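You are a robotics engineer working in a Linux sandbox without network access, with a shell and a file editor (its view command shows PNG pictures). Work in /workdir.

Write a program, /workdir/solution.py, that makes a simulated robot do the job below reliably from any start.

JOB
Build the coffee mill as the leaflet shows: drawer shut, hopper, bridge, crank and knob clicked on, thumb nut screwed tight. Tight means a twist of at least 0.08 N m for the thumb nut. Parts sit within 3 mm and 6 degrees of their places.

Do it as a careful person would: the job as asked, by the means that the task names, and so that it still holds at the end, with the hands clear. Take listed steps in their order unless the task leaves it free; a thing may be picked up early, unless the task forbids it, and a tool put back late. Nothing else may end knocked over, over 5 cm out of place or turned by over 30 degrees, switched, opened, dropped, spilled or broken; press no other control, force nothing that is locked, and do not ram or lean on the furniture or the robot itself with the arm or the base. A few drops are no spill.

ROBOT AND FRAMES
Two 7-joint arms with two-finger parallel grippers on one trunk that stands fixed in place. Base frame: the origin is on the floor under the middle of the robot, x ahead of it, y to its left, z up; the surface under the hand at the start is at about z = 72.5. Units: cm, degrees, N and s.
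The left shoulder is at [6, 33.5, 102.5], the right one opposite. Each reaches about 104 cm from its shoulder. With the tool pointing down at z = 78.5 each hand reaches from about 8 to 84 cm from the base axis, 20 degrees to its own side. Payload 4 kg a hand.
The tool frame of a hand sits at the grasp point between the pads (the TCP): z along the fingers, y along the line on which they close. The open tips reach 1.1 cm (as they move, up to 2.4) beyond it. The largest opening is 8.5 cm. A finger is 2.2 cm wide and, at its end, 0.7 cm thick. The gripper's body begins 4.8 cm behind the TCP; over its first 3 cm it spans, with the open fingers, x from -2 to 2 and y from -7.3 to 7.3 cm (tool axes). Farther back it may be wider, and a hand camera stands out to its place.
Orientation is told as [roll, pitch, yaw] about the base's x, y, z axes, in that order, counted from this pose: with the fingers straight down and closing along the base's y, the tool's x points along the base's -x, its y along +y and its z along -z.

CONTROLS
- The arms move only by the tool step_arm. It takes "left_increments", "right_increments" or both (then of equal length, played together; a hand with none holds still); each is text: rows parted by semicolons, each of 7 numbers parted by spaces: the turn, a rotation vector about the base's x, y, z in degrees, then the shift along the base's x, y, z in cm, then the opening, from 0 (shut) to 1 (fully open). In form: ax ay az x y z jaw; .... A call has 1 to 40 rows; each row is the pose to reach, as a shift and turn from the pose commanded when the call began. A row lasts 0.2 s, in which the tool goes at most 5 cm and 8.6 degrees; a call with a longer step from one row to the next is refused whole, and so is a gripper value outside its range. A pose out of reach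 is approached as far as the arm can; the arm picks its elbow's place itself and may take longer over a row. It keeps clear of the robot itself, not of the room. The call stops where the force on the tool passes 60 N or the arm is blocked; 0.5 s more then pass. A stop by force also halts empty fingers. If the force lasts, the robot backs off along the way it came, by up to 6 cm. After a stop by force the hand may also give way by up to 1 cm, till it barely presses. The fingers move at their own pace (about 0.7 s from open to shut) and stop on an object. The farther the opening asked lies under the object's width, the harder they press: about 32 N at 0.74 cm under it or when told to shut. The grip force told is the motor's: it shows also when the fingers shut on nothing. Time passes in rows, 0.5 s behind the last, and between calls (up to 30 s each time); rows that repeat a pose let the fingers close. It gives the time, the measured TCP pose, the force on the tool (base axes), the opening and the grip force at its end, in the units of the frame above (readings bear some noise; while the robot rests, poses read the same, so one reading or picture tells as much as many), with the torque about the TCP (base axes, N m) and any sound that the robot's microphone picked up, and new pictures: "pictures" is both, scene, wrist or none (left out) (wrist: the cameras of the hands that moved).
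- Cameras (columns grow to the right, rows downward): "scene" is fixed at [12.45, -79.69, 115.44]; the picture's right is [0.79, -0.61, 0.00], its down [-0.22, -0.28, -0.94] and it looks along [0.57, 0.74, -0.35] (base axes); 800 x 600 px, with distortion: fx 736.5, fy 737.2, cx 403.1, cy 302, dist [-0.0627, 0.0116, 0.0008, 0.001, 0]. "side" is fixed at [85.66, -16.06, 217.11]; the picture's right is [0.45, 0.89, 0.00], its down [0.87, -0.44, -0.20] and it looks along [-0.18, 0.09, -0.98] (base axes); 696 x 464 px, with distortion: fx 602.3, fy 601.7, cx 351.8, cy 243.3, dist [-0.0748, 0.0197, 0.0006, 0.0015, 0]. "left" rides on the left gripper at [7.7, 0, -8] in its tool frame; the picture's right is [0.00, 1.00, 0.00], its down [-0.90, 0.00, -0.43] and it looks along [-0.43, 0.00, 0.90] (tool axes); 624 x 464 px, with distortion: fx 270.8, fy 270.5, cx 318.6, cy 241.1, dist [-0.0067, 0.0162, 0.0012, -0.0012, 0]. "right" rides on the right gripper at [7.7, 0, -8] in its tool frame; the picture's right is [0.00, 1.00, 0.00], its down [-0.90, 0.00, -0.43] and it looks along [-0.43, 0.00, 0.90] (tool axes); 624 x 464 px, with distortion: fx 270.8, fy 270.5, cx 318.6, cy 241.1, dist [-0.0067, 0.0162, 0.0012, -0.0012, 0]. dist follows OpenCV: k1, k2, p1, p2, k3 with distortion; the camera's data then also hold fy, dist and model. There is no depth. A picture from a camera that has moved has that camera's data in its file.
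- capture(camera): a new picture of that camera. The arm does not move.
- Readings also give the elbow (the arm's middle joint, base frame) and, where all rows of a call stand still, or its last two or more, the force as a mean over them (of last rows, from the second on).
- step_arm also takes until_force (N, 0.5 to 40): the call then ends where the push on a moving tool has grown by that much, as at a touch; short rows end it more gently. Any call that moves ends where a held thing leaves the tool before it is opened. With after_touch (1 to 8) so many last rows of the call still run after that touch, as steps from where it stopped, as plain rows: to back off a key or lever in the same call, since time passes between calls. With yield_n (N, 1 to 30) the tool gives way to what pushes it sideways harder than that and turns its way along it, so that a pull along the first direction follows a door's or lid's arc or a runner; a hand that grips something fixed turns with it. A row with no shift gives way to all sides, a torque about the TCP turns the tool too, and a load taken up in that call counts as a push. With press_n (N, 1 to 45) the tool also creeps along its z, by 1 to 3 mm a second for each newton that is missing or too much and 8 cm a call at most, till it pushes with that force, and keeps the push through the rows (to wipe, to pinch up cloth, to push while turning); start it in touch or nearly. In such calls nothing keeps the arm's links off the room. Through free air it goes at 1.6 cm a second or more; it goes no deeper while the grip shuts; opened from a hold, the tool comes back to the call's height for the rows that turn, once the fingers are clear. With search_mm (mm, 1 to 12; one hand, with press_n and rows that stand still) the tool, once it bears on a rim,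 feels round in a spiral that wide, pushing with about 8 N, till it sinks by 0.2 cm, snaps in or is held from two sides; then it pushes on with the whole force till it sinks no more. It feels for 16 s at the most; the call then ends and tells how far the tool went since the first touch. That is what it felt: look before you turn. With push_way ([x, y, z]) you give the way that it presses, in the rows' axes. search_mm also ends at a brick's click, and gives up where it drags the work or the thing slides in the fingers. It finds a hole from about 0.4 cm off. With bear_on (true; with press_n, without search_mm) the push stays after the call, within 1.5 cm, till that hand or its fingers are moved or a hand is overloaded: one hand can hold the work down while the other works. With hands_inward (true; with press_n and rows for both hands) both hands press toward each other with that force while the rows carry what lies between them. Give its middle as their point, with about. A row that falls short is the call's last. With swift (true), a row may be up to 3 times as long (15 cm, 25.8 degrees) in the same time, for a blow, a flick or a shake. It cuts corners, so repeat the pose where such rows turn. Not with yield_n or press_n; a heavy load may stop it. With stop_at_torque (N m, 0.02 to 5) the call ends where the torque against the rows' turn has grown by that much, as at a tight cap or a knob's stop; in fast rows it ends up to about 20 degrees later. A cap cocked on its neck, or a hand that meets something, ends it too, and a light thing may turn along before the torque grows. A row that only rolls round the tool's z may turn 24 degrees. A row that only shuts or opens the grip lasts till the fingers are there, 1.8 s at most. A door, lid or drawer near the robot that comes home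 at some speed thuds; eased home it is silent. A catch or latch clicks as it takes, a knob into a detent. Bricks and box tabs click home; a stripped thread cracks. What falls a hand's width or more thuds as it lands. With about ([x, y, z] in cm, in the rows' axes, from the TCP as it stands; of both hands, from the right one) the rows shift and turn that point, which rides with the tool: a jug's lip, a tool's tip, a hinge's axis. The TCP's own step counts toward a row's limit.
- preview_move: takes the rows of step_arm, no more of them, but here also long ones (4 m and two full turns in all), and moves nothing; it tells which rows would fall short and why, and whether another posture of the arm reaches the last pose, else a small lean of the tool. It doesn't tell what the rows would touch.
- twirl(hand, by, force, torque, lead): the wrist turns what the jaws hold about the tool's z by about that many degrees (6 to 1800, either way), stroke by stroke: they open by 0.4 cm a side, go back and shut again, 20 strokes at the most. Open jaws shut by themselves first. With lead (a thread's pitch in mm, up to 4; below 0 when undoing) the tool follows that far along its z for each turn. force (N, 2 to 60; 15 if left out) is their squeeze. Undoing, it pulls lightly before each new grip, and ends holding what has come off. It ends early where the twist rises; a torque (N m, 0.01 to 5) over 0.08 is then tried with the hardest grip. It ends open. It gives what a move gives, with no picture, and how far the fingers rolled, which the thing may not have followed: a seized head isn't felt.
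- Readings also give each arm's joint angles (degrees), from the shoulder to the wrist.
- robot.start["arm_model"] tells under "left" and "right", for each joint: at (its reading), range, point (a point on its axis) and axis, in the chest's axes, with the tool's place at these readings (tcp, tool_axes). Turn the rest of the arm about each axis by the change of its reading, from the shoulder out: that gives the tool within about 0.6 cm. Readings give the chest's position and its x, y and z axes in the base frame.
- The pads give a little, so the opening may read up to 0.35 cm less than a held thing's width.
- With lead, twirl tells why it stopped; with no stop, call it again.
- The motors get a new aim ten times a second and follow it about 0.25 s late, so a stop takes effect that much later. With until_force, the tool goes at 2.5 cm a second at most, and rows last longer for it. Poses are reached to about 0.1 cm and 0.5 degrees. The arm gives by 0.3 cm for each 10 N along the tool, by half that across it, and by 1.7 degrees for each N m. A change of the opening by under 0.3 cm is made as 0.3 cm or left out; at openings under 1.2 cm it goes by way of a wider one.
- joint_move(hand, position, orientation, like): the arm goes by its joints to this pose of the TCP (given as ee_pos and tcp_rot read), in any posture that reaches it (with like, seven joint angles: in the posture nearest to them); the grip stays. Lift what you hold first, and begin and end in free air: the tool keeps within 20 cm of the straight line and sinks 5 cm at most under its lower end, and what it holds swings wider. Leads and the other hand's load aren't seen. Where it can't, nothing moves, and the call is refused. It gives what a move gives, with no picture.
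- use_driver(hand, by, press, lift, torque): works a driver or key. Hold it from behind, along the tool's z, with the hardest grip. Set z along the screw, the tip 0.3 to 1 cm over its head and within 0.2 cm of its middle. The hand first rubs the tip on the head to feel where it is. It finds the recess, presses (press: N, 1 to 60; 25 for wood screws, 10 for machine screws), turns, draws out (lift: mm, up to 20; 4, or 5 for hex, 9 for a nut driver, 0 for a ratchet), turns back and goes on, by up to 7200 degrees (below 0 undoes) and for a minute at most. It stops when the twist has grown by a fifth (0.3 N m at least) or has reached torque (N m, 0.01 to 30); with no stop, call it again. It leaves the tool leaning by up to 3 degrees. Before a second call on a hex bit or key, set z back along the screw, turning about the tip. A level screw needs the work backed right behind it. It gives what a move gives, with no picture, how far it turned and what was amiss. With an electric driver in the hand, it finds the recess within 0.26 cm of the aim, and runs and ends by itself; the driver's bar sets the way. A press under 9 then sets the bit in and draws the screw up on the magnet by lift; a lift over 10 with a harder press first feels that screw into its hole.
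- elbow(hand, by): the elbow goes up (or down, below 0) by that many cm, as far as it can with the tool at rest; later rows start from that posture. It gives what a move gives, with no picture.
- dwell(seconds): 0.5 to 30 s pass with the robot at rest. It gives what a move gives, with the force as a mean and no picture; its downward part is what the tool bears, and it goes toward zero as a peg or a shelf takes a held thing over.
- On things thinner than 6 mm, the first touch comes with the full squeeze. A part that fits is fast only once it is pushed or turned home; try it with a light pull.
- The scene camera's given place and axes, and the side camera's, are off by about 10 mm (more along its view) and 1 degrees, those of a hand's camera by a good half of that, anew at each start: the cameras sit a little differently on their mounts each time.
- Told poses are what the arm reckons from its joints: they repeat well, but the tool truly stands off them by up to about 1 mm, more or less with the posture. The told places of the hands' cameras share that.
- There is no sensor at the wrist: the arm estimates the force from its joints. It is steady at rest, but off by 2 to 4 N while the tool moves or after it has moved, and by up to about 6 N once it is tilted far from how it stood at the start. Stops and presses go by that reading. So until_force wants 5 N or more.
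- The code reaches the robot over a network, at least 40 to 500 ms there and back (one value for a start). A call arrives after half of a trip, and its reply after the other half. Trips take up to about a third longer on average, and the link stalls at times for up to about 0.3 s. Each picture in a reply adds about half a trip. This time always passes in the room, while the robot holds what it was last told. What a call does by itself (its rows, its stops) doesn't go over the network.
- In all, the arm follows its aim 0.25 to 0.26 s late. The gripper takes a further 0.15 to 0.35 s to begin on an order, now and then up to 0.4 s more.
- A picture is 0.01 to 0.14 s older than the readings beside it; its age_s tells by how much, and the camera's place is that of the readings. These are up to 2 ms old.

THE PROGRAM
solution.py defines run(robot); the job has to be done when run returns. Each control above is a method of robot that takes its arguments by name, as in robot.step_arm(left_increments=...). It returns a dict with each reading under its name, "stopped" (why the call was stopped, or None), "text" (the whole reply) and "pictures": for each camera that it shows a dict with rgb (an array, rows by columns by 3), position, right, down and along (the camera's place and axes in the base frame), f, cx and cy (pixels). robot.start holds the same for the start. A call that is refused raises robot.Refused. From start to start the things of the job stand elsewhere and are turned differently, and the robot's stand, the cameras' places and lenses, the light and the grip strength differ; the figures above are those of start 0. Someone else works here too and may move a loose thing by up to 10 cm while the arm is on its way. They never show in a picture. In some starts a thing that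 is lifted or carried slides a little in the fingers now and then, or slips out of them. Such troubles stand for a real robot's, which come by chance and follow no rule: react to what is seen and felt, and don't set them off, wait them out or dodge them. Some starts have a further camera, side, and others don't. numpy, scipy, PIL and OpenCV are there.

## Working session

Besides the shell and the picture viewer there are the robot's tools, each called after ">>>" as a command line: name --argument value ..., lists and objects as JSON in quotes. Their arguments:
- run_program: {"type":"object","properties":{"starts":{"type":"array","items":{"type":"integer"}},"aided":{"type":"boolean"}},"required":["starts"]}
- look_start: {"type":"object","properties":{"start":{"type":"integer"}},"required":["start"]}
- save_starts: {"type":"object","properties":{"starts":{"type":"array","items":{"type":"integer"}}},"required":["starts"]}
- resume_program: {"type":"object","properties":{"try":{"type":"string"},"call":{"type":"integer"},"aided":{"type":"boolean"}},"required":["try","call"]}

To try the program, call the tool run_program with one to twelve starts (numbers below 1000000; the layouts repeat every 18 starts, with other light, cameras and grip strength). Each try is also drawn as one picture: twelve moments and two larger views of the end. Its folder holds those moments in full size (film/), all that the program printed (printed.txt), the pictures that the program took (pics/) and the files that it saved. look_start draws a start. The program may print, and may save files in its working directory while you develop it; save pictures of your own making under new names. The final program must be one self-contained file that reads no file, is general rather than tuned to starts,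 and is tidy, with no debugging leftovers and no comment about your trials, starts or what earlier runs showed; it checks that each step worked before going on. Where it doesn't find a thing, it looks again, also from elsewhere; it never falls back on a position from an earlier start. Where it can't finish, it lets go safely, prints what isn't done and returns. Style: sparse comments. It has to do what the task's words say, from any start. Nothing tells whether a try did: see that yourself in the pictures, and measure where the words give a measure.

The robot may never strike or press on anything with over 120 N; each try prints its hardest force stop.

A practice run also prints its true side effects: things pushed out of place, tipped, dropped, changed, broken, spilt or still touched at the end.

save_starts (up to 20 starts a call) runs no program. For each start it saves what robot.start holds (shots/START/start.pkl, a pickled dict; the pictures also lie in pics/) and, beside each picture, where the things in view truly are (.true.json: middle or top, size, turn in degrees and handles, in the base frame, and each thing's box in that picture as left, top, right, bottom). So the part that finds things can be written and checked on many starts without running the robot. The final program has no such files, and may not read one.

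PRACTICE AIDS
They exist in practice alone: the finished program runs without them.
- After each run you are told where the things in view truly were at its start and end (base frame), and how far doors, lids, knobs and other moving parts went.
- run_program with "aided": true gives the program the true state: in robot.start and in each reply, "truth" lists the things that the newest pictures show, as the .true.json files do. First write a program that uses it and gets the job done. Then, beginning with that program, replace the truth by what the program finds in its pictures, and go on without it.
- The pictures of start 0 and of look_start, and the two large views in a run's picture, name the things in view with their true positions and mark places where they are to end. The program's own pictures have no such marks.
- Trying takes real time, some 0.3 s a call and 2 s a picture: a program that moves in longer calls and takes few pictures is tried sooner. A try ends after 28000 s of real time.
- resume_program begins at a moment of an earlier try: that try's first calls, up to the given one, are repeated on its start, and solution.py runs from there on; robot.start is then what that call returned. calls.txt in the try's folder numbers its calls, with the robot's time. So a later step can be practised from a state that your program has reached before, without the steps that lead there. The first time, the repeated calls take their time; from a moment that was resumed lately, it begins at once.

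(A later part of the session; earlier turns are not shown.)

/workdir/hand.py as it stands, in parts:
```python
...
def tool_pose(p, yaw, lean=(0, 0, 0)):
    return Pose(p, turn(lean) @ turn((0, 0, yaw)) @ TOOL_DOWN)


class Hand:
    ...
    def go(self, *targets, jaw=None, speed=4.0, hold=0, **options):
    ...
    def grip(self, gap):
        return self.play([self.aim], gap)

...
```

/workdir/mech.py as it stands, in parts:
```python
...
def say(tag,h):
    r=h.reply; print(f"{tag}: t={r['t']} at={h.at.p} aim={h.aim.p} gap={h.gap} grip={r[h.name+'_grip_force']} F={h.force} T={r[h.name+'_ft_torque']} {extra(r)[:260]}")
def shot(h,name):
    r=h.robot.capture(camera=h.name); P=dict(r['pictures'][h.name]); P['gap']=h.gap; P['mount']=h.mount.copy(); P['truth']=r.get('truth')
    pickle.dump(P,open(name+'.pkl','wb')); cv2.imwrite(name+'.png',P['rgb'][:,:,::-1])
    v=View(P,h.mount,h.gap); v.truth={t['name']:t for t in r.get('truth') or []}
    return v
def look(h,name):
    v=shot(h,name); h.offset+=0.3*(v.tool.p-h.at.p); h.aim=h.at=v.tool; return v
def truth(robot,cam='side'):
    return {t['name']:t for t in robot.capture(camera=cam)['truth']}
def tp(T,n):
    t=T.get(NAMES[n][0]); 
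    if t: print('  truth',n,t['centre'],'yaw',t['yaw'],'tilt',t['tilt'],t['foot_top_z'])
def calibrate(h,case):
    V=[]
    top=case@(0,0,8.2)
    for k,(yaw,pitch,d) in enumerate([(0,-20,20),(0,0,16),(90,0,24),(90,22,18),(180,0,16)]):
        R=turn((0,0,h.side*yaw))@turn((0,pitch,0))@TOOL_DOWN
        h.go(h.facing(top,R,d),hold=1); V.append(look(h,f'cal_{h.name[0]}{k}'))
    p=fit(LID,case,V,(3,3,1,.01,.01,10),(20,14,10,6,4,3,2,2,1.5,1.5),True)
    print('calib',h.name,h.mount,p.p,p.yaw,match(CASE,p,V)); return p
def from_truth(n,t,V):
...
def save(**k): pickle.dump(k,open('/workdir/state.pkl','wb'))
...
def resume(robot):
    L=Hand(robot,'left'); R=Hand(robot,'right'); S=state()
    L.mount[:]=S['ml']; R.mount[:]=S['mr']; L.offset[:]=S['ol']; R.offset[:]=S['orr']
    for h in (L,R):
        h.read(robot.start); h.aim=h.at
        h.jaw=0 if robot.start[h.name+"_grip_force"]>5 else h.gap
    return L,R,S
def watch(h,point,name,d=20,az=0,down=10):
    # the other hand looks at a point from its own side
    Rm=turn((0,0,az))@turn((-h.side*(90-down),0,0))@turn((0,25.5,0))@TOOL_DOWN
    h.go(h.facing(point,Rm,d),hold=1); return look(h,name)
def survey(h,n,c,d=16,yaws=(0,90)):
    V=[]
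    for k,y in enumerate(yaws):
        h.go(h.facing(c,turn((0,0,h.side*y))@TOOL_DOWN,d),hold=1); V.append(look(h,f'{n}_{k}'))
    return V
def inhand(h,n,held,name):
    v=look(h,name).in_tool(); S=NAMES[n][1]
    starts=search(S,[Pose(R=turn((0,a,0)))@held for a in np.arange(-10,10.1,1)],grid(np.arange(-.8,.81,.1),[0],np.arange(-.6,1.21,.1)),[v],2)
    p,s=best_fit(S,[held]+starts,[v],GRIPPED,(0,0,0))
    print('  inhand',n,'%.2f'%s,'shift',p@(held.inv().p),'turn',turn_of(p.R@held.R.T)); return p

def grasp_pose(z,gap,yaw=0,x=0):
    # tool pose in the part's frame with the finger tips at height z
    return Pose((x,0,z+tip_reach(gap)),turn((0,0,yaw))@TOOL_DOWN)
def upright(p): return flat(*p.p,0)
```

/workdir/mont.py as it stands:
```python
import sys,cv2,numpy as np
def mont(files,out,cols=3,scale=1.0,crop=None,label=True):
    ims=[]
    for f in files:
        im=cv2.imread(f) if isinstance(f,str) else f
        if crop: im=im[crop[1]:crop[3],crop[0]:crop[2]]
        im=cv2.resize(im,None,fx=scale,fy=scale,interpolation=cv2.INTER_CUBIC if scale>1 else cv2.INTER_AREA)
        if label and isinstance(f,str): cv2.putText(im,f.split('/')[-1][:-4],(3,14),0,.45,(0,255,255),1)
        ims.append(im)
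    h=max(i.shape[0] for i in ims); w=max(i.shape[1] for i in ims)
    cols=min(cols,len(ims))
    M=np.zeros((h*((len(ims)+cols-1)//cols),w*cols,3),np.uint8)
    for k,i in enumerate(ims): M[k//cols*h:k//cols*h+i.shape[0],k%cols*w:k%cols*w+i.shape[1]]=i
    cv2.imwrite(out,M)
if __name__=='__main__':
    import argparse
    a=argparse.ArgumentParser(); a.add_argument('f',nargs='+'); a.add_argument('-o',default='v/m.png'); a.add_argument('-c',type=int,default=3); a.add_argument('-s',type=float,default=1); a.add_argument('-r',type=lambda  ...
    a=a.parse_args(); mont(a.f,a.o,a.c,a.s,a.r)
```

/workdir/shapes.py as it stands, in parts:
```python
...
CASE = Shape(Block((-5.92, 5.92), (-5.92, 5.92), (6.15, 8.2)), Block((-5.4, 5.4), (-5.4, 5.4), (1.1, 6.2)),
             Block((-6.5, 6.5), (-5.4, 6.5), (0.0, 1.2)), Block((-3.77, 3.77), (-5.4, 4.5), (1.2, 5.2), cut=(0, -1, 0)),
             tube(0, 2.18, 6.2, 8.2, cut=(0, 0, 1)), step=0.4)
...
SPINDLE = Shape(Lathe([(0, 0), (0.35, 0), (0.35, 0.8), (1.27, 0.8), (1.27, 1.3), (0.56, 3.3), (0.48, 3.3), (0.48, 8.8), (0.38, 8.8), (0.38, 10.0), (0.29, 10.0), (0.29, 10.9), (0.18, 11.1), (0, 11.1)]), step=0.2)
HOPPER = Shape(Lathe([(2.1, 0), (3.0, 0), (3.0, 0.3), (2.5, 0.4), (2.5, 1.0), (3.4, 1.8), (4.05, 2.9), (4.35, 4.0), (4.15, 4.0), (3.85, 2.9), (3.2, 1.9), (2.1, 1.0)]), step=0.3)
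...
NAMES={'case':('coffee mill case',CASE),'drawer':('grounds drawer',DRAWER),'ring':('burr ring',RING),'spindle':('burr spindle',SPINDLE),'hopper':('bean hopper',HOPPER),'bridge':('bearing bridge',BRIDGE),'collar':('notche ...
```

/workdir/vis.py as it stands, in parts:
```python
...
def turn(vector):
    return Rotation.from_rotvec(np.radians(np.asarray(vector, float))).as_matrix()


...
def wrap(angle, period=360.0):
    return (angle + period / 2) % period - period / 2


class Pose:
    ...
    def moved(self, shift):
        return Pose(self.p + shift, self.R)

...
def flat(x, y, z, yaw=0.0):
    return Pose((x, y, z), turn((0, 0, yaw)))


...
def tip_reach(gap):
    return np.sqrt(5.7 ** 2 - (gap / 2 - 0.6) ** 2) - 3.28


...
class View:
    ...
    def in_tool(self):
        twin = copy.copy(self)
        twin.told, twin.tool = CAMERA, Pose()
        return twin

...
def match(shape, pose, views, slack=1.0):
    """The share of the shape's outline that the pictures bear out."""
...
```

```bash
cd /workdir; cat >> mech.py <<'E'
def keep(S,L,R):
    S.update(ml=L.mount,mr=R.mount,ol=L.offset,orr=R.offset); save(**S)
def held_ok(h):
    assert h.gap>0.15, 'dropped'
def locate(h,n,T,d=17,yaws=(0,90)):
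    t=T[NAMES[n][0]]
    V=survey(h,n,t['centre'],d,yaws); return from_truth(n,t,V)
def pick(h,g,opening,lift=12):
    h.go(g@Pose((0,0,-7)),jaw=opening); h.go(g,speed=1.5,until_force=8); say('down',h)
    h.grip(0); say('grip',h)
    h.go(h.aim.moved((0,0,2)),speed=1); h.go(h.aim.moved((0,0,lift-2)),speed=3); say('lift',h); held_ok(h)
def park(h): h.go(h.aim.moved((0,0,max(0,100-h.aim.p[2]))),tool_pose((48,h.side*32,103),h.side*30),jaw=8.5)
E
cat > solution.py <<'E'
import sys; sys.path.insert(0,'/workdir')
from mech import *
def run(robot):
    L=Hand(robot,'left'); R=Hand(robot,'right')
    T={t['name']:t for t in robot.start['truth']}
    t=T['coffee mill case']; case=flat(*t['centre'][:2],72.5,t['yaw'])
    park(R)
    cl=calibrate(L,case)
    park(L)
    cr=calibrate(R,case)
    g=cr@Pose((4.05,0,8.2-1.7+tip_reach(4.3)),turn((0,0,-90))@TOOL_DOWN)
    R.go(g.moved((0,0,5)),jaw=6.2)
    R.go(g,speed=1.5,until_force=8); say('down',R)
    R.grip(0); say('grip',R)
    R.go(R.aim.moved((0,0,1.5)),speed=0.5,hold=2); say('lift',R)
    goal=flat(60,-2,72.5,-90)@cr.inv()@g
    R.go(goal.moved((0,0,1.5)),speed=2,hold=1); say('moved',R)
    R.go(goal,speed=0.5); say('down',R)
    R.grip(6.2); R.go(R.aim.moved((0,0,6)))
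    V=survey(R,'case',(60,-2,80.7),17,(0,90)); cr=fit(CASE,flat(60,-2,72.5,-90),V,LEVEL); print('case R',cr.p,cr.yaw); tp(V[0].truth,'case')
    park(R)
    V=survey(L,'case',(60,-2,80.7),17,(90,0)); case=fit(CASE,flat(60,-2,72.5,-90),V,LEVEL); print('case L',case.p,case.yaw)
    S=dict(T=T,case=case,cr=cr); keep(S,L,R)
    d=upright(locate(L,'ring',T))
    inh=grasp_pose(1.9,4.04)
    pick(L,d@inh,6,14)
    L.go(flat(*case@(0,0,13))@inh,hold=1); held_ok(L)
    held=inhand(L,'ring',inh.inv(),'ring_hold')
    watch(R,case@(0,0,14),'ring_side',20,down=0)
    watch(R,case@(0,0,9),'ring_w0',21,down=20)
    at=lambda z: flat(*case@(0,0,z))@held.inv()
    for z in (8.6,8.2,7.8,7,6.6):
        L.go(at(z),speed=1 if z>8.5 else .5,until_force=7); say(f'z {z}',L)
    shot(R,'ring_w1')
    L.grip(6); L.go(L.aim.moved((0,0,6))); say('released',L); shot(R,'ring_w2'); Tn=truth(robot,'right'); tp(Tn,'case'); tp(Tn,'ring')
    L.go(L.aim.moved((0,0,10)),jaw=8.5)
    V=survey(L,'ringin',case@(0,0,9),15,(0,))
    d=upright(locate(L,'spindle',T,22,(0,90,45)))
    inh=grasp_pose(7.0,1.0)
    pick(L,d@inh,4,13)
    L.go(flat(*case@(0,0,12))@inh,hold=1); held_ok(L)
    held=inhand(L,'spindle',inh.inv(),'spindle_hold')
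    watch(R,case@(0,0,15),'spindle_side',20,down=0)
    watch(R,case@(0,0,11),'spindle_w0',21,down=20)
    S['held']=held; keep(S,L,R)
    for z in (9.5,8.5,7.5,7,6.5,6,5.7,5.4,5.1,4.8):
        r=L.go(at(z),speed=1 if z>9 else .5,until_force=7); say(f'z {z}',L)
        if r['stopped']: break
    shot(R,'spindle_w1')
    L.grip(3); L.go(L.aim.moved((0,0,8))); say('released',L); shot(R,'spindle_w2'); Tn=truth(robot,'right'); tp(Tn,'case'); tp(Tn,'ring'); tp(Tn,'spindle')
    L.go(L.aim.moved((0,0,5)),jaw=8.5)
E
```

```text
(no output)
```

>>> run_program --starts '[11]' --aided true

```text
start 11: the program ran to its end; ended at 186 s after 100 calls; force stops 0; side effects: none; picture: runs/017_start11/film.png
truly, at the start (base frame, cm): coffee mill case middle [63.2, -2.6, 76.6], turned 44.0 degrees; grounds drawer middle [44.5, 17.6, 75.5], turned -143.0 degrees; burr ring middle [48.4, 34.2, 74.8], turned 38.0 degrees; burr spindle middle [68.8, 19.0, 79.1], turned -89.0 degrees; notched collar middle [42.0, -35.2, 73.7], turned -138.0 degrees; bean hopper middle [64.9, -21.4, 75.3], turned -126.0 degrees; bearing bridge middle [59.4, 27.0, 74.3], turned 26.0 degrees; mill crank middle [71.9, -35.0, 74.1], turned -121.0 degrees; thumb nut middle [48.9, -21.0, 74.2], turned -160.0 degrees; crank knob middle [48.1, -29.1, 74.5], turned -125.0 degrees; green prep board middle [56.6, -29.7, 72.9], turned -97.0 degrees; cream prep board middle [58.8, 24.4, 73.4], turned -89.0 degrees; yellow beaker middle [68.5, -50.0, 76.9], turned -90.0 degrees
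truly, at the end (base frame, cm): coffee mill case middle [60.4, -2.3, 76.6], turned -90.0 degrees; grounds drawer middle [44.5, 17.6, 75.5], turned -143.0 degrees; burr ring middle [60.2, -2.2, 80.2], turned 42.0 degrees; burr spindle middle [60.1, -2.3, 83.5], turned -89.0 degrees; notched collar middle [42.0, -35.2, 73.7], turned -138.0 degrees; bean hopper middle [64.9, -21.4, 75.3], turned -126.0 degrees; bearing bridge middle [59.4, 27.0, 74.3], turned 26.0 degrees; mill crank middle [71.9, -35.0, 74.1], turned -121.0 degrees; thumb nut middle [48.9, -21.0, 74.2], turned -160.0 degrees; crank knob middle [48.1, -29.1, 74.5], turned -125.0 degrees; green prep board middle [56.6, -29.7, 72.9], turned -97.0 degrees; coffee mill leaflet middle [87.0, 5.9, 85.8], turned -90.0 degrees; green beaker middle [78.0, -45.5, 76.9], turned -90.0 degrees; cream prep board middle [58.8, 24.4, 73.4], turned -89.0 degrees; yellow beaker middle [68.5, -50.0, 76.9], turned -90.0 degrees
 at=[59.96 -2.24 83.96] aim=[59.79 -2.22 83.94] gap=4.12 grip=36.1 F=[ 3.6  0.  -0.7] T=[0.01, 0.16, -0.16] 
z 6.6: t=125.7 at=[59.96 -2.25 83.61] aim=[59.79 -2.22 83.54] gap=4.12 grip=36.2 F=[ 4.1 -0.3  0.2] T=[0.07, 0.15, -0.18] 
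released: t=129.5 at=[59.75 -2.35 89.53] aim=[59.79 -2.22 89.54] gap=6.04 grip=0.2 F=[ 0.7  0.5 -1.5] T=[0.07, 0.14, -0.08] 
  truth case [60.4, -2.3, 76.6] yaw -90.0 tilt 0 [72.5, 80.7]
  truth ring [60.2, -2.2, 80.2] yaw 42.0 tilt 0 [78.7, 81.7]
  fit spindle 0.58 [68.76 19.11 73.66] tilt 0.0 yaw -89.1
down: t=151.6 at=[68.7  19.11 83.01] aim=[68.76 19.11 83.08] gap=3.96 grip=0.2 F=[ 2.2 -0.3  0.2] T=[0.2, 0.31, -0.27] 
grip: t=153.3 at=[68.72 19.12 83.08] aim=[68.76 19.11 83.08] gap=1.0 grip=36.7 F=[ 2.2 -0.5  0.4] T=[0.21, 0.31, -0.28] 
lift: t=156.4 at=[68.7  19.08 96.07] aim=[68.76 19.11 96.08] gap=1.0 grip=37.0 F=[ 0.6  0.7 -1.3] T=[-0.05, 0.1, -0.05] 
  inhand spindle 0.43 shift [-0.01  0.    0.09] turn [-0.03 -0.53 -0.  ]
z 9.5: t=166.8 at=[60.07 -2.19 91.5 ] aim=[60.04 -2.24 91.56] gap=1.0 grip=36.7 F=[ 1.9 -2.1 -0.6] T=[0.31, 0.38, -0.19] 
z 8.5: t=168.3 at=[60.09 -2.18 90.56] aim=[60.04 -2.24 90.56] gap=1.0 grip=37.0 F=[ 0.1 -0.3  1. ] T=[0.16, -0.06, -0.16] 
z 7.5: t=169.7 at=[60.09 -2.18 89.55] aim=[60.04 -2.24 89.56] gap=1.0 grip=36.9 F=[-0.1  0.3 -0.6] T=[0.0, 0.1, -0.14] 
z 7: t=170.8 at=[60.09 -2.23 89.04] aim=[60.04 -2.24 89.06] gap=1.0 grip=37.0 F=[-0.1 -0.4 -1.1] T=[0.19, 0.01, -0.08] 
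z 6.5: t=172.0 at=[60.11 -2.23 88.51] aim=[60.04 -2.24 88.56] gap=1.0 grip=37.0 F=[ 0.9 -0.9 -0.1] T=[0.26, 0.14, -0.14] 
z 6: t=173.1 at=[60.06 -2.17 88.05] aim=[60.04 -2.24 88.06] gap=1.0 grip=36.7 F=[ 1.5 -0.5 -0.5] T=[0.11, 0.26, -0.06] 
z 5.7: t=174.3 at=[60.03 -2.19 87.71] aim=[60.04 -2.24 87.76] gap=1.0 grip=36.2 F=[-0.4 -0.5 -0.5] T=[0.24, 0.01, -0.26] 
z 5.4: t=175.4 at=[60.05 -2.2  87.48] aim=[60.04 -2.24 87.46] gap=1.0 grip=36.0 F=[-0.1 -1.4  1.5] T=[0.33, 0.02, -0.13] 
z 5.1: t=176.6 at=[60.04 -2.23 87.48] aim=[60.04 -2.24 87.16] gap=1.0 grip=36.7 F=[-0.7 -0.9  5.7] T=[0.36, 0.07, -0.13] 
z 4.8: t=177.7 at=[60.04 -2.24 87.47] aim=[60.04 -2.24 86.86] gap=1.0 grip=37.1 F=[-1.7  0.   9.6] T=[0.38, 0.11, -0.13] 
released: t=182.3 at=[60.06 -2.2  94.92] aim=[60.04 -2.24 94.86] gap=3.0 grip=0.0 F=[ 0.2 -0.1  1.4] T=[0.04, 0.06, -0.19] 
  truth case [60.4, -2.3, 76.6] yaw -90.0 tilt 0 [72.5, 80.7]
  truth ring [60.2, -2.2, 80.2] yaw 42.0 tilt 0 [78.7, 81.7]
  truth spindle [60.1, -2.3, 83.5] yaw -89.0 tilt 0 [77.9, 89.1]
```

```bash
cd /workdir; head -26 runs/017_start11/printed.txt | cut -c1-170; tail -2 runs/017_start11/calls.txt; cd runs/017_start11; python3 ../../mont.py ring_hold.png ring_side.png ringin_0.png spindle_hold.png spindle_side.png spindle_w2.png -o ../../v/m.png -s 0.9
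```

```text
calib left [-0.36 -0.27  0.62  0.5   0.4  -0.3 ] [63.32 -2.77 72.54] 44.093504267619224 0.6278823044671585
calib right [-0.22  0.2   0.89  0.33  0.23  0.2 ] [63.28 -2.7  72.48] 44.09772692155944 0.6343283067513584
down: t=50.4 at=[66.16  0.07 81.15] aim=[66.19  0.12 81.18] gap=6.24 grip=0.0 F=[ 0.4 -1.3  0. ] T=[0.3, 0.23, -0.16] 
grip: t=52.6 at=[66.14  0.02 81.23] aim=[66.19  0.12 81.18] gap=4.16 grip=36.8 F=[-1.9 -3.7  0.1] T=[0.26, 0.29, -0.16] 
lift: t=54.7 at=[66.23  0.04 82.68] aim=[66.19  0.12 82.68] gap=4.16 grip=36.6 F=[ 0.6 -2.2 -7.4] T=[0.57, 0.06, -0.07] 
moved: t=59.2 at=[59.97 -6.11 82.74] aim=[60.   -6.05 82.71] gap=4.16 grip=35.9 F=[-0.6 -1.5 -5.8] T=[0.01, 0.2, -0.14] 
down: t=60.8 at=[60.04 -6.1  81.24] aim=[60.   -6.05 81.21] gap=4.16 grip=36.8 F=[-0.2 -2.  -5.1] T=[0.1, 0.21, -0.11] 
case R [60.02 -2.17 72.5 ] -90.1368145530689
  truth case [60.4, -2.3, 76.6] yaw -90.0 tilt 0 [72.5, 80.7]
case L [60.05 -2.23 72.56] -90.16112986668095
  fit ring 0.56 [48.31 34.21 73.29] tilt 0.0 yaw 38.1
down: t=101.7 at=[48.33 34.24 77.41] aim=[48.31 34.21 77.43] gap=6.04 grip=0.1 F=[ 0.6 -0.4  0. ] T=[0.16, 0.13, -0.24] 
grip: t=104.0 at=[48.28 34.25 77.44] aim=[48.31 34.21 77.43] gap=4.12 grip=37.2 F=[ 0.5 -0.6 -0.1] T=[0.18, 0.22, -0.23] 
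lift: t=107.1 at=[48.31 34.25 91.44] aim=[48.31 34.21 91.43] gap=4.12 grip=36.4 F=[ 0.   0.6 -2.1] T=[-0.05, 0.08, -0.25] 
  inhand ring 0.48 shift [-0.26 -0.01  0.25] turn [0.1  1.15 0.  ]
z 8.6: t=121.0 at=[59.81 -2.24 85.53] aim=[59.79 -2.22 85.54] gap=4.12 grip=36.6 F=[ 1.   0.1 -3.5] T=[0.05, 0.09, -0.18] 
z 8.2: t=122.1 at=[59.72 -2.25 85.13] aim=[59.79 -2.22 85.14] gap=4.12 grip=36.3 F=[ 0.8 -1.1 -3. ] T=[0.22, 0.18, -0.03] 
z 7.8: t=123.2 at=[59.78 -2.19 84.73] aim=[59.79 -2.22 84.74] gap=4.12 grip=36.4 F=[ 2.5 -0.5 -1.7] T=[0.23, 0.17, -0.16] 
z 7: t=124.6 at=[59.96 -2.24 83.96] aim=[59.79 -2.22 83.94] gap=4.12 grip=36.1 F=[ 3.6  0.  -0.7] T=[0.01, 0.16, -0.16] 
z 6.6: t=125.7 at=[59.96 -2.25 83.61] aim=[59.79 -2.22 83.54] gap=4.12 grip=36.2 F=[ 4.1 -0.3  0.2] T=[0.07, 0.15, -0.18] 
released: t=129.5 at=[59.75 -2.35 89.53] aim=[59.79 -2.22 89.54] gap=6.04 grip=0.2 F=[ 0.7  0.5 -1.5] T=[0.07, 0.14, -0.08] 
  truth case [60.4, -2.3, 76.6] yaw -90.0 tilt 0 [72.5, 80.7]
  truth ring [60.2, -2.2, 80.2] yaw 42.0 tilt 0 [78.7, 81.7]
  fit spindle 0.58 [68.76 19.11 73.66] tilt 0.0 yaw -89.1
down: t=151.6 at=[68.7  19.11 83.01] aim=[68.76 19.11 83.08] gap=3.96 grip=0.2 F=[ 2.2 -0.3  0.2] T=[0.2, 0.31, -0.27] 
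grip: t=153.3 at=[68.72 19.12 83.08] aim=[68.76 19.11 83.08] gap=1.0 grip=36.7 F=[ 2.2 -0.5  0.4] T=[0.21, 0.31, -0.28] 
99 183.4 s capture
100 185.5 s step_arm
```

View /workdir/v/m.png

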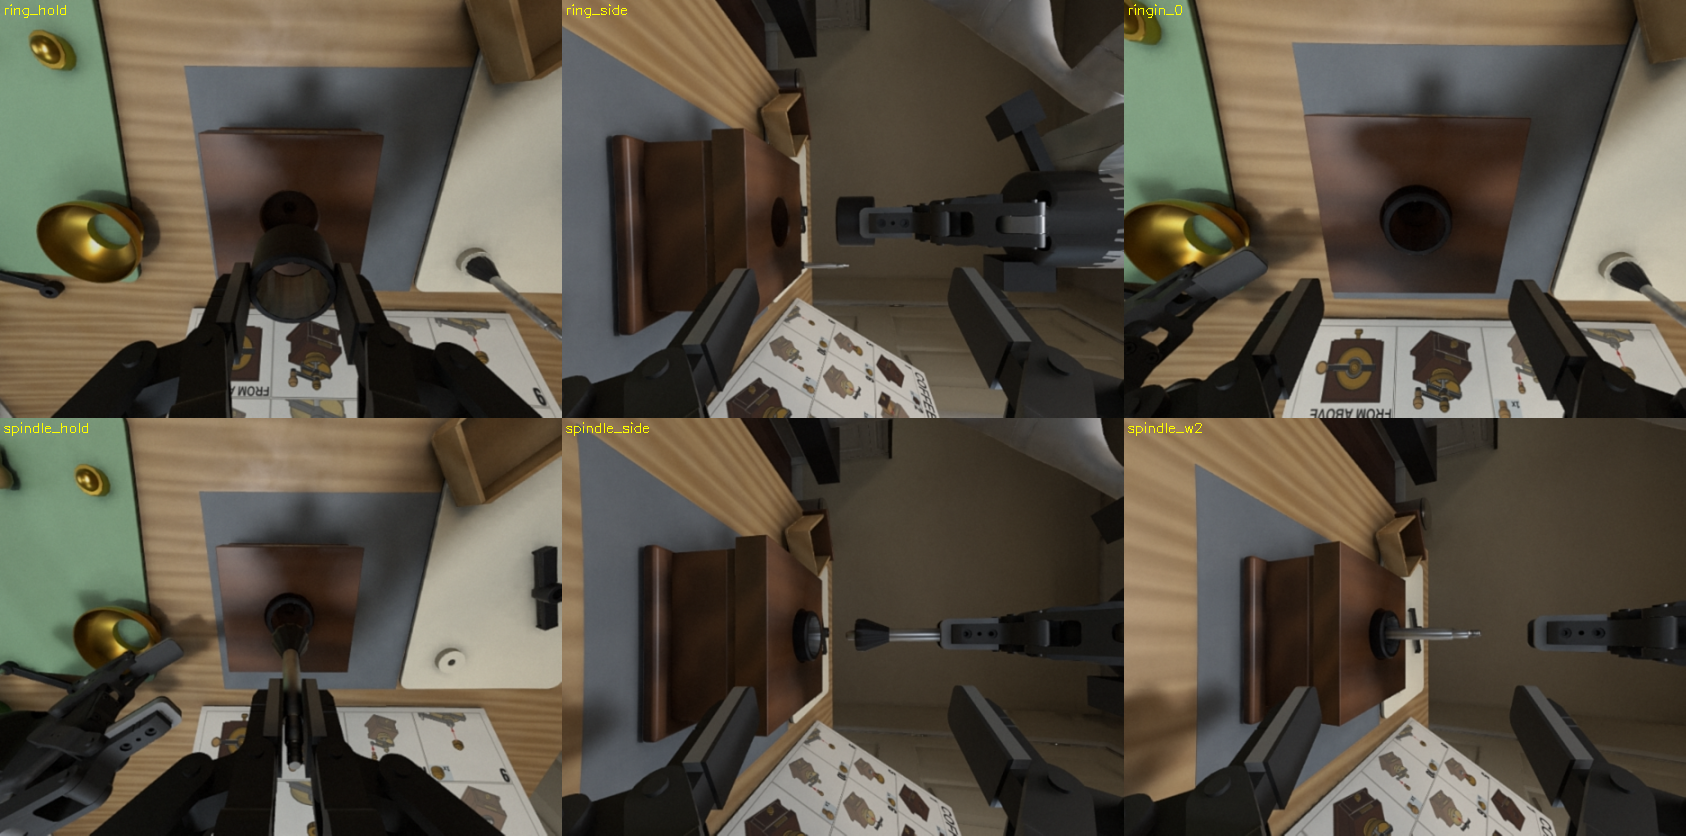

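```bash
cd /workdir; cat > solution.py <<'E'
import sys; sys.path.insert(0,'/workdir')
from mech import *
def run(robot):
    L,R,S=resume(robot); T=S['T']; case=S['cr']; cl=S['case']
    R.go(R.aim.moved((0,-5,15))); park(R); park(L)
    V=survey(R,'axis',case@(0,0,12),17,(0,90))
    sp=fit(SPINDLE,flat(*case@(0,0,5.4)),V,(.3,.3,.3,2,2,.01)); print('spindle',sp.p,sp.R[:,2],sp@(0,0,11.1),match(SPINDLE,sp,V))
    d=upright(locate(R,'hopper',T,20,(0,90)))
    lean=turn((-15,0,0))
    # pinch at the rim on the -y side
    Rr=turn((15,0,0))@TOOL_DOWN
    inh=Pose(np.array((0,-3.95,2.9))-Rr[:,2]*tip_reach(0.3),Rr)
    print(Rr[:,2])
    pick(R,d@inh,2.5,18)
    R.go(flat(*case@(0,0,18))@inh,hold=1); held_ok(R)
    v=look(R,'hopper_hold').in_tool()
    held=fit(HOPPER,inh.inv(),[v],(.3,.3,.3,4,4,4),(10,8,6,4,3,2,2)); print('hopper in hand',match(HOPPER,held,[v]),(inh@held).p,(inh@held).R[:,2])
    watch(L,case@(0,0,19),'hopper_side',22,down=0)
    watch(L,case@(0,0,11),'hopper_w0',23,down=10)
    hp=inh@held
    at=lambda z: flat(*case@(0,0,z),hp.yaw)@held.inv()
    for z in (17,12,10,9.4,9,8.7,8.4,8.2,8.0,7.8):
        r=R.go(at(z),speed=2 if z>9.5 else .5,until_force=7); say(f'z {z}',R)
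        if z==9.4: shot(L,'hopper_w1')
        if r['stopped']: break
    shot(L,'hopper_w2'); tp(truth(robot,'left'),'hopper')
    R.grip(2.5); R.go(R.aim@Pose((0,0,-5)),speed=2); say('released',R); shot(L,'hopper_w3'); Tn=truth(robot,'left'); tp(Tn,'case'); tp(Tn,'hopper')
    R.go(R.aim.moved((0,0,5)))
    press=lambda z: flat(*case@(0,0,z))@grasp_pose(0,7.9)
    R.go(press(18),jaw=7.9); R.go(press(13.5),speed=2)
    for z in (12.6,12.4,12.2,12.0,11.8,11.6,11.4,11.2):
        r=R.go(press(z),speed=.5,until_force=30); say(f'press {z}',R)
        if z==12.2: shot(L,'hopper_w4')
    R.go(press(20)); Tn=truth(robot,'left'); tp(Tn,'case'); tp(Tn,'hopper'); shot(L,'hopper_w5')
    keep(S,L,R); park(R)
E
```

```text
(no output)
```

>>> resume_program --try "017_start11" --call 100 --aided true

```text
start 11: the program ran to its end; ended at 283 s after 55 calls; force stops 0; side effects: none; picture: runs/018_start11/film.png
truly, at the start (base frame, cm): coffee mill case middle [63.2, -2.6, 76.6], turned 44.0 degrees; grounds drawer middle [44.5, 17.6, 75.5], turned -143.0 degrees; burr ring middle [48.4, 34.2, 74.8], turned 38.0 degrees; burr spindle middle [68.8, 19.0, 79.1], turned -89.0 degrees; notched collar middle [42.0, -35.2, 73.7], turned -138.0 degrees; bean hopper middle [64.9, -21.4, 75.3], turned -126.0 degrees; bearing bridge middle [59.4, 27.0, 74.3], turned 26.0 degrees; mill crank middle [71.9, -35.0, 74.1], turned -121.0 degrees; thumb nut middle [48.9, -21.0, 74.2], turned -160.0 degrees; crank knob middle [48.1, -29.1, 74.5], turned -125.0 degrees; green prep board middle [56.6, -29.7, 72.9], turned -97.0 degrees; cream prep board middle [58.8, 24.4, 73.4], turned -89.0 degrees; yellow beaker middle [68.5, -50.0, 76.9], turned -90.0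 degrees
truly, at the end (base frame, cm): coffee mill case middle [60.4, -2.3, 76.6], turned -90.0 degrees; grounds drawer middle [44.5, 17.6, 75.5], turned -143.0 degrees; burr ring middle [60.2, -2.3, 80.2], turned 42.0 degrees; burr spindle middle [60.1, -2.3, 83.5], turned -89.0 degrees; notched collar middle [42.0, -35.2, 73.7], turned -138.0 degrees; bean hopper middle [60.1, -2.3, 82.7], turned -128.0 degrees; bearing bridge middle [59.4, 27.0, 74.3], turned 26.0 degrees; mill crank middle [71.9, -35.0, 74.1], turned -121.0 degrees; thumb nut middle [48.9, -21.0, 74.2], turned -160.0 degrees; crank knob middle [48.1, -29.1, 74.5], turned -125.0 degrees; cream prep board middle [58.8, 24.4, 73.4], turned -89.0 degrees; coffee mill leaflet middle [87.0, 5.9, 85.8], turned -90.0 degrees; green prep board middle [56.6, -29.7, 72.9], turned -97.0 degrees; yellow beaker middle [68.5, -50.0, 76.9], turned -90.0 degrees; green beaker middle [78.0, -45.5, 76.9], turned -90.0 degrees
rip=34.2 F=[ 0.2 -1.4 -1.2] T=[0.13, 0.05, -0.01] 
z 10: t=244.2 at=[60.   -6.75 87.75] aim=[59.98 -6.69 87.75] gap=0.44 grip=33.4 F=[ 0.1 -1.7 -1.3] T=[0.05, 0.13, -0.13] 
z 9.4: t=245.5 at=[60.03 -6.72 87.1 ] aim=[59.98 -6.69 87.15] gap=0.44 grip=33.7 F=[-0.6 -1.9 -0.9] T=[0.07, -0.03, -0.19] 
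z 9: t=247.3 at=[60.04 -6.73 86.78] aim=[59.98 -6.69 86.75] gap=0.44 grip=34.2 F=[-0.6 -2.  -0.7] T=[0.05, 0.15, -0.26] 
z 8.7: t=248.5 at=[60.02 -6.72 86.62] aim=[59.98 -6.69 86.45] gap=0.44 grip=33.7 F=[-0.8 -2.7  1.8] T=[0.18, 0.12, -0.25] 
z 8.4: t=249.7 at=[60.03 -6.77 86.58] aim=[59.98 -6.69 86.15] gap=0.44 grip=34.1 F=[-1.7 -4.2  6.6] T=[0.25, 0.15, -0.23] 
z 8.2: t=250.8 at=[60.06 -6.8  86.55] aim=[59.98 -6.69 85.95] gap=0.44 grip=34.1 F=[-1.6 -5.2  9.6] T=[0.3, 0.16, -0.29] 
z 8.0: t=251.9 at=[60.07 -6.82 86.53] aim=[59.98 -6.69 85.75] gap=0.44 grip=33.8 F=[-1.9 -5.7 11.2] T=[0.34, 0.16, -0.28] 
z 7.8: t=253.1 at=[60.11 -6.82 86.5 ] aim=[60.11 -6.82 86.5 ] gap=0.48 grip=34.2 F=[-1.9 -6.3 14.2] T=[0.39, 0.16, -0.28] 
  truth hopper [60.2, -2.2, 84.1] yaw -128.0 tilt 10 [81.0, 87.2]
released: t=258.4 at=[60.01 -7.88 90.5 ] aim=[60.01 -7.88 90.5 ] gap=2.48 grip=0.1 F=[-0.2 -1.8 -0.2] T=[0.0, 0.03, -0.28] 
  truth case [60.4, -2.3, 76.6] yaw -90.0 tilt 0 [72.5, 80.7]
  truth hopper [60.1, -2.3, 82.8] yaw -128.0 tilt 0 [80.8, 84.8]
press 12.6: t=265.9 at=[60.   -2.13 86.42] aim=[60.02 -2.17 86.43] gap=7.96 grip=0.1 F=[ 0.6 -2.1  0.1] T=[0.22, 0.12, -0.15] 
press 12.4: t=267.0 at=[59.99 -2.13 86.18] aim=[60.02 -2.17 86.23] gap=7.96 grip=0.1 F=[ 0.9 -2.3 -0.4] T=[0.13, 0.2, -0.08] 
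press 12.2: t=268.9 at=[60.   -2.11 86.05] aim=[60.02 -2.17 86.03] gap=8.0 grip=1.4 F=[ 0.5 -2.8  3.6] T=[0.34, 0.39, -0.12] 
press 12.0: t=271.3 at=[60.06 -1.97 86.17] aim=[60.02 -2.17 85.83] gap=7.65 grip=4.2 F=[ 0.1 -1.3  7.2] T=[0.22, 0.23, -0.18] 
press 11.8: t=272.5 at=[60.07 -1.96 86.15] aim=[60.02 -2.17 85.63] gap=7.65 grip=4.0 F=[-0.6 -1.7  9.9] T=[0.21, 0.23, -0.18] 
press 11.6: t=273.6 at=[60.08 -1.94 86.13] aim=[60.02 -2.17 85.43] gap=7.68 grip=5.6 F=[-0.9 -2.1 12.6] T=[0.17, 0.27, -0.19] 
press 11.4: t=274.8 at=[60.09 -1.95 86.12] aim=[60.09 -1.95 86.12] gap=7.68 grip=6.2 F=[-0.1 -1.4 13.9] T=[0.22, 0.19, -0.13] 
press 11.2: t=277.1 at=[60.05 -2.   85.93] aim=[60.05 -2.   85.93] gap=7.8 grip=20.7 F=[-1.7 -1.9 29.6] T=[0.1, 0.13, -0.25] heard: snap
  truth case [60.4, -2.3, 76.6] yaw -90.0 tilt 0 [72.5, 80.7]
  truth hopper [60.1, -2.3, 82.7] yaw -128.0 tilt 0 [80.7, 84.7]
```

```bash
cd /workdir; head -12 runs/018_start11/printed.txt | cut -c1-170; tail -2 runs/018_start11/calls.txt; cd runs/018_start11; python3 ../../mont.py axis_0.png hopper_hold.png hopper_side.png hopper_w1.png hopper_w2.png hopper_w4.png -o ../../v/m.png -s 0.9
```

```text
spindle [60.07 -2.19 77.96] [-0.    0.01  1.  ] [60.06 -2.1  89.06] 0.4508947813126834
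  fit hopper 0.54 [ 64.95 -21.25  73.32] tilt 0.0 yaw -126.0
[ 0.    0.26 -0.97]
down: t=219.2 at=[ 64.91 -25.76  78.49] aim=[ 64.95 -25.82  78.54] gap=2.52 grip=0.1 F=[-0.2 -1.2  1. ] T=[0.01, 0.13, -0.28] 
grip: t=220.8 at=[ 64.89 -25.77  78.48] aim=[ 64.95 -25.82  78.54] gap=0.44 grip=34.3 F=[-0.5 -1.2  1.1] T=[-0.01, -0.03, -0.15] 
lift: t=224.3 at=[ 64.89 -25.77  96.53] aim=[ 64.95 -25.82  96.54] gap=0.44 grip=34.2 F=[-0.3 -1.4 -3.3] T=[-0.01, -0.04, -0.24] 
hopper in hand 0.2763110093036821 [0.06 0.23 0.22] [-0.   -0.05  1.  ]
z 17: t=239.5 at=[60.04 -6.69 94.8 ] aim=[59.98 -6.69 94.75] gap=0.44 grip=34.3 F=[ 0.5 -1.2 -0.7] T=[0.05, 0.12, -0.12] 
z 12: t=242.4 at=[60.06 -6.78 89.75] aim=[59.98 -6.69 89.75] gap=0.44 grip=34.2 F=[ 0.2 -1.4 -1.2] T=[0.13, 0.05, -0.01] 
z 10: t=244.2 at=[60.   -6.75 87.75] aim=[59.98 -6.69 87.75] gap=0.44 grip=33.4 F=[ 0.1 -1.7 -1.3] T=[0.05, 0.13, -0.13] 
z 9.4: t=245.5 at=[60.03 -6.72 87.1 ] aim=[59.98 -6.69 87.15] gap=0.44 grip=33.7 F=[-0.6 -1.9 -0.9] T=[0.07, -0.03, -0.19] 
z 9: t=247.3 at=[60.04 -6.73 86.78] aim=[59.98 -6.69 86.75] gap=0.44 grip=34.2 F=[-0.6 -2.  -0.7] T=[0.05, 0.15, -0.26] 
154 279.7 s capture
155 283.2 s step_arm
```

View /workdir/v/m.png

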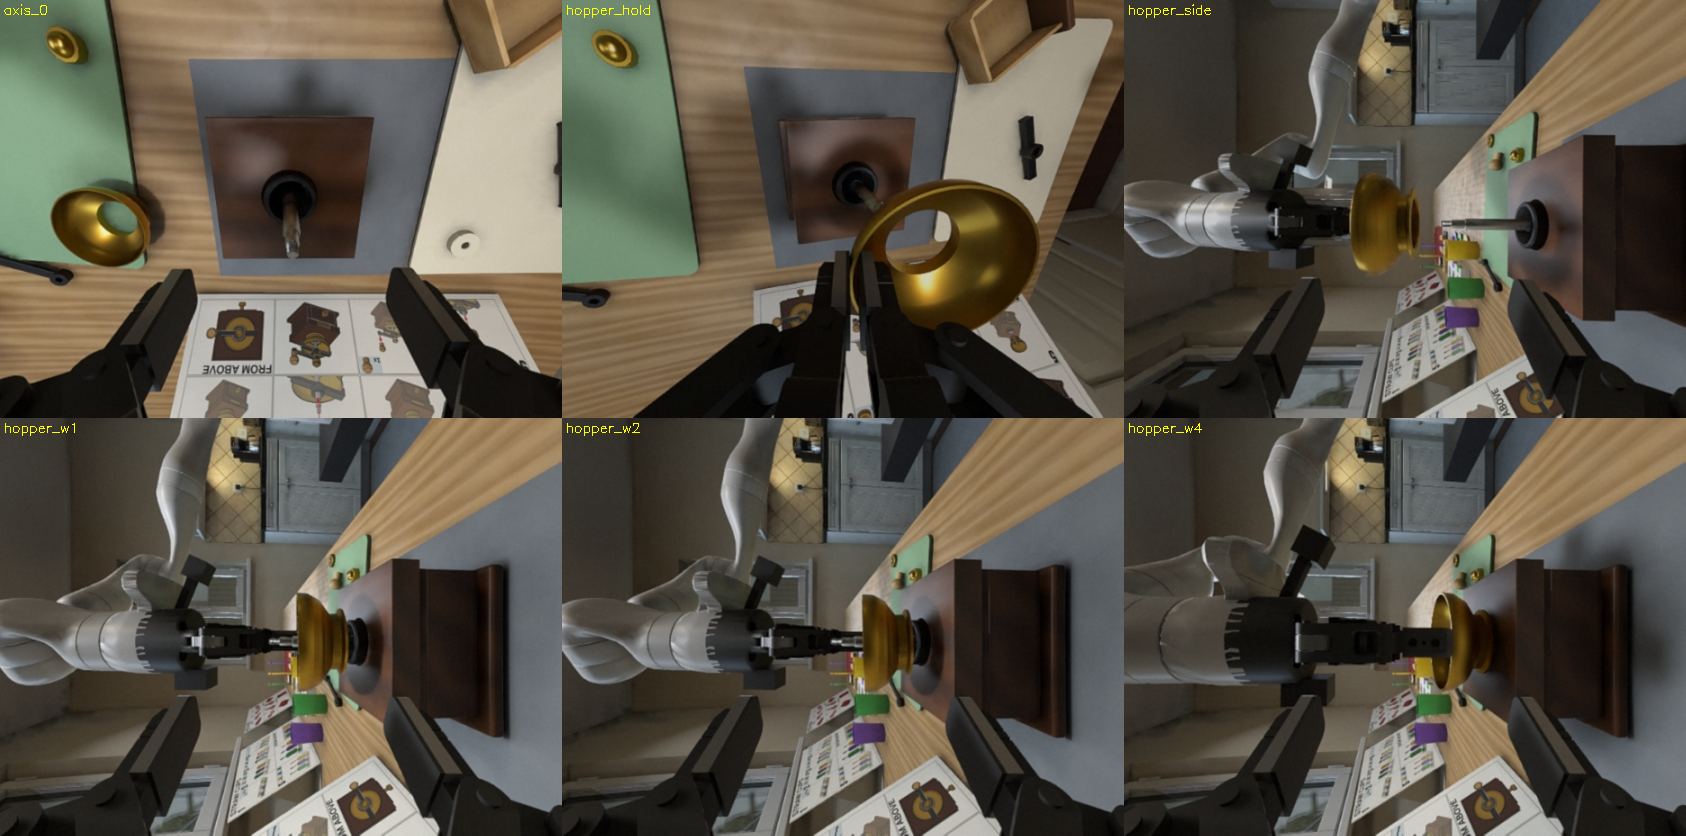

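```bash
cd /workdir; cat > solution.py <<'E'
import sys; sys.path.insert(0,'/workdir')
from mech import *
def run(robot):
    L,R,S=resume(robot); T=S['T']; cr=S['cr']; case=S['case']
    park(L)
    V=survey(L,'axis',case@(0,0,12),18,(0,90))
    sp=fit(SPINDLE,flat(*case@(0,0,5.4)),V,(.3,.3,.3,2,2,.01)); print('spindle',sp.p,sp.R[:,2],sp@(0,0,11.1),match(SPINDLE,sp,V))
    d=locate(L,'bridge',T,16,(0,90))
    d=flat(*d.p,wrap(d.yaw-90,180)+90)
    inh=grasp_pose(0.5,2.06,0)
    pick(L,d@inh,4,18)
    yaw=90
    L.go(flat(*case@(0,0,18.5),yaw)@inh,hold=1); held_ok(L)
    held=inhand(L,'bridge',inh.inv(),'bridge_hold')
    watch(R,case@(0,0,19),'bridge_side',20,down=0,az=-40)
    watch(R,case@(0,0,13),'bridge_w0',21,down=10,az=-40)
    at=lambda z: flat(*case@(0,0,z),yaw)@held.inv()
    for z in (16.8,16,15,14,13,12.5,12.2,12,11.8,11.6,11.4,11.2,11,10.8,10.6,10.4):
        r=L.go(at(z),speed=.5,until_force=7); say(f'z {z}',L)
        if z in(16,12.5,11.6): shot(R,f'bridge_w{z}')
        if 'heard' in r['text'] or L.force[2]>30: break
    shot(R,'bridge_w2'); tp(truth(robot,'right'),'bridge')
    L.grip(4); L.go(L.aim@Pose((0,0,-8)),speed=2); say('released',L); shot(R,'bridge_w3'); Tn=truth(robot,'right'); tp(Tn,'case'); tp(Tn,'bridge'); tp(Tn,'spindle')
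    keep(S,L,R); park(L)
    R.go(R.aim.moved((0,-5,12))); park(R)
    case=cr
    V=survey(R,'axis2',case@(0,0,14),16,(0,90))
    sp=fit(SPINDLE,flat(*case@(0,0,5.4)),V,(.3,.3,.3,2,2,.01)); print('spindle',sp.p,sp.R[:,2],sp@(0,0,11.1),match(SPINDLE,sp,V))
    d=upright(locate(R,'collar',T,15,(0,90)))
    inh=grasp_pose(0.1,2.9,0)
    pick(R,d@inh,5,18)
    R.go(flat(*case@(0,0,18))@inh,hold=1); held_ok(R)
    held=inhand(R,'collar',inh.inv(),'collar_hold')
    watch(L,case@(0,0,18),'collar_side',19,down=0,az=40)
    watch(L,case@(0,0,15),'collar_w0',20,down=10,az=40)
    at=lambda z: flat(*case@(0,0,z))@held.inv()
    for z in (16.8,16,15,14.5,14,13.8,13.6,13.4,13.2):
        r=R.go(at(z),speed=.5,until_force=7); say(f'z {z}',R)
        if z in(16,): shot(L,f'collar_w{z}')
        if 'heard' in r['text'] or R.force[2]>8: break
    shot(L,'collar_w2')
    R.grip(5); R.go(R.aim@Pose((0,0,-8)),speed=2); say('released',R); shot(L,'collar_w3'); Tn=truth(robot,'left'); tp(Tn,'case'); tp(Tn,'collar'); tp(Tn,'spindle')
    keep(S,L,R); R.go(R.aim,jaw=8.5)
E
```

```text
(no output)
```

>>> resume_program --try "018_start11" --call 155 --aided true

```text
start 11: the program ran to its end; ended at 428 s after 83 calls; force stops 0; side effects: none; picture: runs/019_start11/film.png
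truly, at the start (base frame, cm): coffee mill case middle [63.2, -2.6, 76.6], turned 44.0 degrees; grounds drawer middle [44.5, 17.6, 75.5], turned -143.0 degrees; burr ring middle [48.4, 34.2, 74.8], turned 38.0 degrees; burr spindle middle [68.8, 19.0, 79.1], turned -89.0 degrees; notched collar middle [42.0, -35.2, 73.7], turned -138.0 degrees; bean hopper middle [64.9, -21.4, 75.3], turned -126.0 degrees; bearing bridge middle [59.4, 27.0, 74.3], turned 26.0 degrees; mill crank middle [71.9, -35.0, 74.1], turned -121.0 degrees; thumb nut middle [48.9, -21.0, 74.2], turned -160.0 degrees; crank knob middle [48.1, -29.1, 74.5], turned -125.0 degrees; green prep board middle [56.6, -29.7, 72.9], turned -97.0 degrees; cream prep board middle [58.8, 24.4, 73.4], turned -89.0 degrees; yellow beaker middle [68.5, -50.0, 76.9], turned -90.0 degrees
truly, at the end (base frame, cm): coffee mill case middle [60.4, -2.3, 76.6], turned -90.0 degrees; grounds drawer middle [44.5, 17.6, 75.5], turned -143.0 degrees; burr ring middle [60.2, -2.3, 80.2], turned 42.0 degrees; burr spindle middle [60.1, -2.3, 83.5], turned -89.0 degrees; notched collar middle [60.2, -2.3, 86.6], turned -146.0 degrees; bean hopper middle [60.1, -2.3, 82.7], turned -128.0 degrees; bearing bridge middle [60.1, -2.3, 85.2], turned 88.0 degrees; mill crank middle [71.9, -35.0, 74.1], turned -121.0 degrees; thumb nut middle [48.9, -21.0, 74.2], turned -160.0 degrees; crank knob middle [48.1, -29.1, 74.5], turned -125.0 degrees; cream prep board middle [58.8, 24.4, 73.4], turned -89.0 degrees; coffee mill leaflet middle [87.0, 5.9, 85.8], turned -90.0 degrees; green prep board middle [56.6, -29.7, 72.9], turned -97.0 degrees
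 0.1] T=[0.27, -0.06, -0.09] stopped in row 2 (right hand): the force on the tool changed by as much as was asked; the commanded pose now lies on the row's line, as far along as the tool got
z 15: t=411.8 at=[59.98 -2.15 91.51] aim=[59.98 -2.15 91.51] gap=2.88 grip=36.6 F=[ 0.2 -1.5  0.2] T=[0.13, 0.27, -0.16] stopped in row 3 (right hand): the force on the tool changed by as much as was asked; the commanded pose now lies on the row's line, as far along as the tool got
z 14.5: t=413.3 at=[59.97 -2.09 91.5 ] aim=[59.97 -2.09 91.5 ] gap=2.88 grip=36.6 F=[ 0.1 -1.4  0.3] T=[0.24, 0.08, -0.25] stopped in row 3 (right hand): the force on the tool changed by as much as was asked; the commanded pose now lies on the row's line, as far along as the tool got
z 14: t=414.9 at=[60.02 -2.16 91.49] aim=[60.02 -2.16 91.49] gap=2.88 grip=36.5 F=[ 0.1 -1.6  0.3] T=[0.18, -0.06, -0.28] stopped in row 3 (right hand): the force on the tool changed by as much as was asked; the commanded pose now lies on the row's line, as far along as the tool got
z 13.8: t=416.4 at=[59.99 -2.14 91.49] aim=[59.99 -2.14 91.49] gap=2.88 grip=36.9 F=[ 0.  -0.8 -0.5] T=[0.06, 0.24, -0.2] stopped in row 3 (right hand): the force on the tool changed by as much as was asked; the commanded pose now lies on the row's line, as far along as the tool got
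z 13.6: t=417.9 at=[59.99 -2.1  91.48] aim=[59.99 -2.1  91.48] gap=2.88 grip=36.3 F=[-0.1 -1.1 -0.2] T=[0.08, 0.27, -0.12] stopped in row 3 (right hand): the force on the tool changed by as much as was asked; the commanded pose now lies on the row's line, as far along as the tool got
z 13.4: t=419.4 at=[60.03 -2.18 91.49] aim=[60.03 -2.18 91.49] gap=2.88 grip=36.3 F=[-0.1 -1.  -0.4] T=[0.03, 0.21, -0.32] stopped in row 3 (right hand): the force on the tool changed by as much as was asked; the commanded pose now lies on the row's line, as far along as the tool got
z 13.2: t=420.9 at=[59.99 -2.16 91.49] aim=[59.99 -2.16 91.49] gap=2.88 grip=36.6 F=[-0.6 -1.  -0.4] T=[-0.1, -0.11, -0.31] stopped in row 3 (right hand): the force on the tool changed by as much as was asked; the commanded pose now lies on the row's line, as far along as the tool got
released: t=425.1 at=[59.71 -2.21 99.48] aim=[59.75 -2.16 99.48] gap=4.96 grip=0.0 F=[-0.7 -2.6 -0.6] T=[0.48, 0.02, -0.23] 
  truth case [60.4, -2.3, 76.6] yaw -90.0 tilt 0 [72.5, 80.7]
  truth collar [60.2, -2.3, 86.6] yaw -146.0 tilt 0 [86.2, 87.0]
  truth spindle [60.1, -2.3, 83.5] yaw -89.0 tilt 0 [77.9, 89.1]
```

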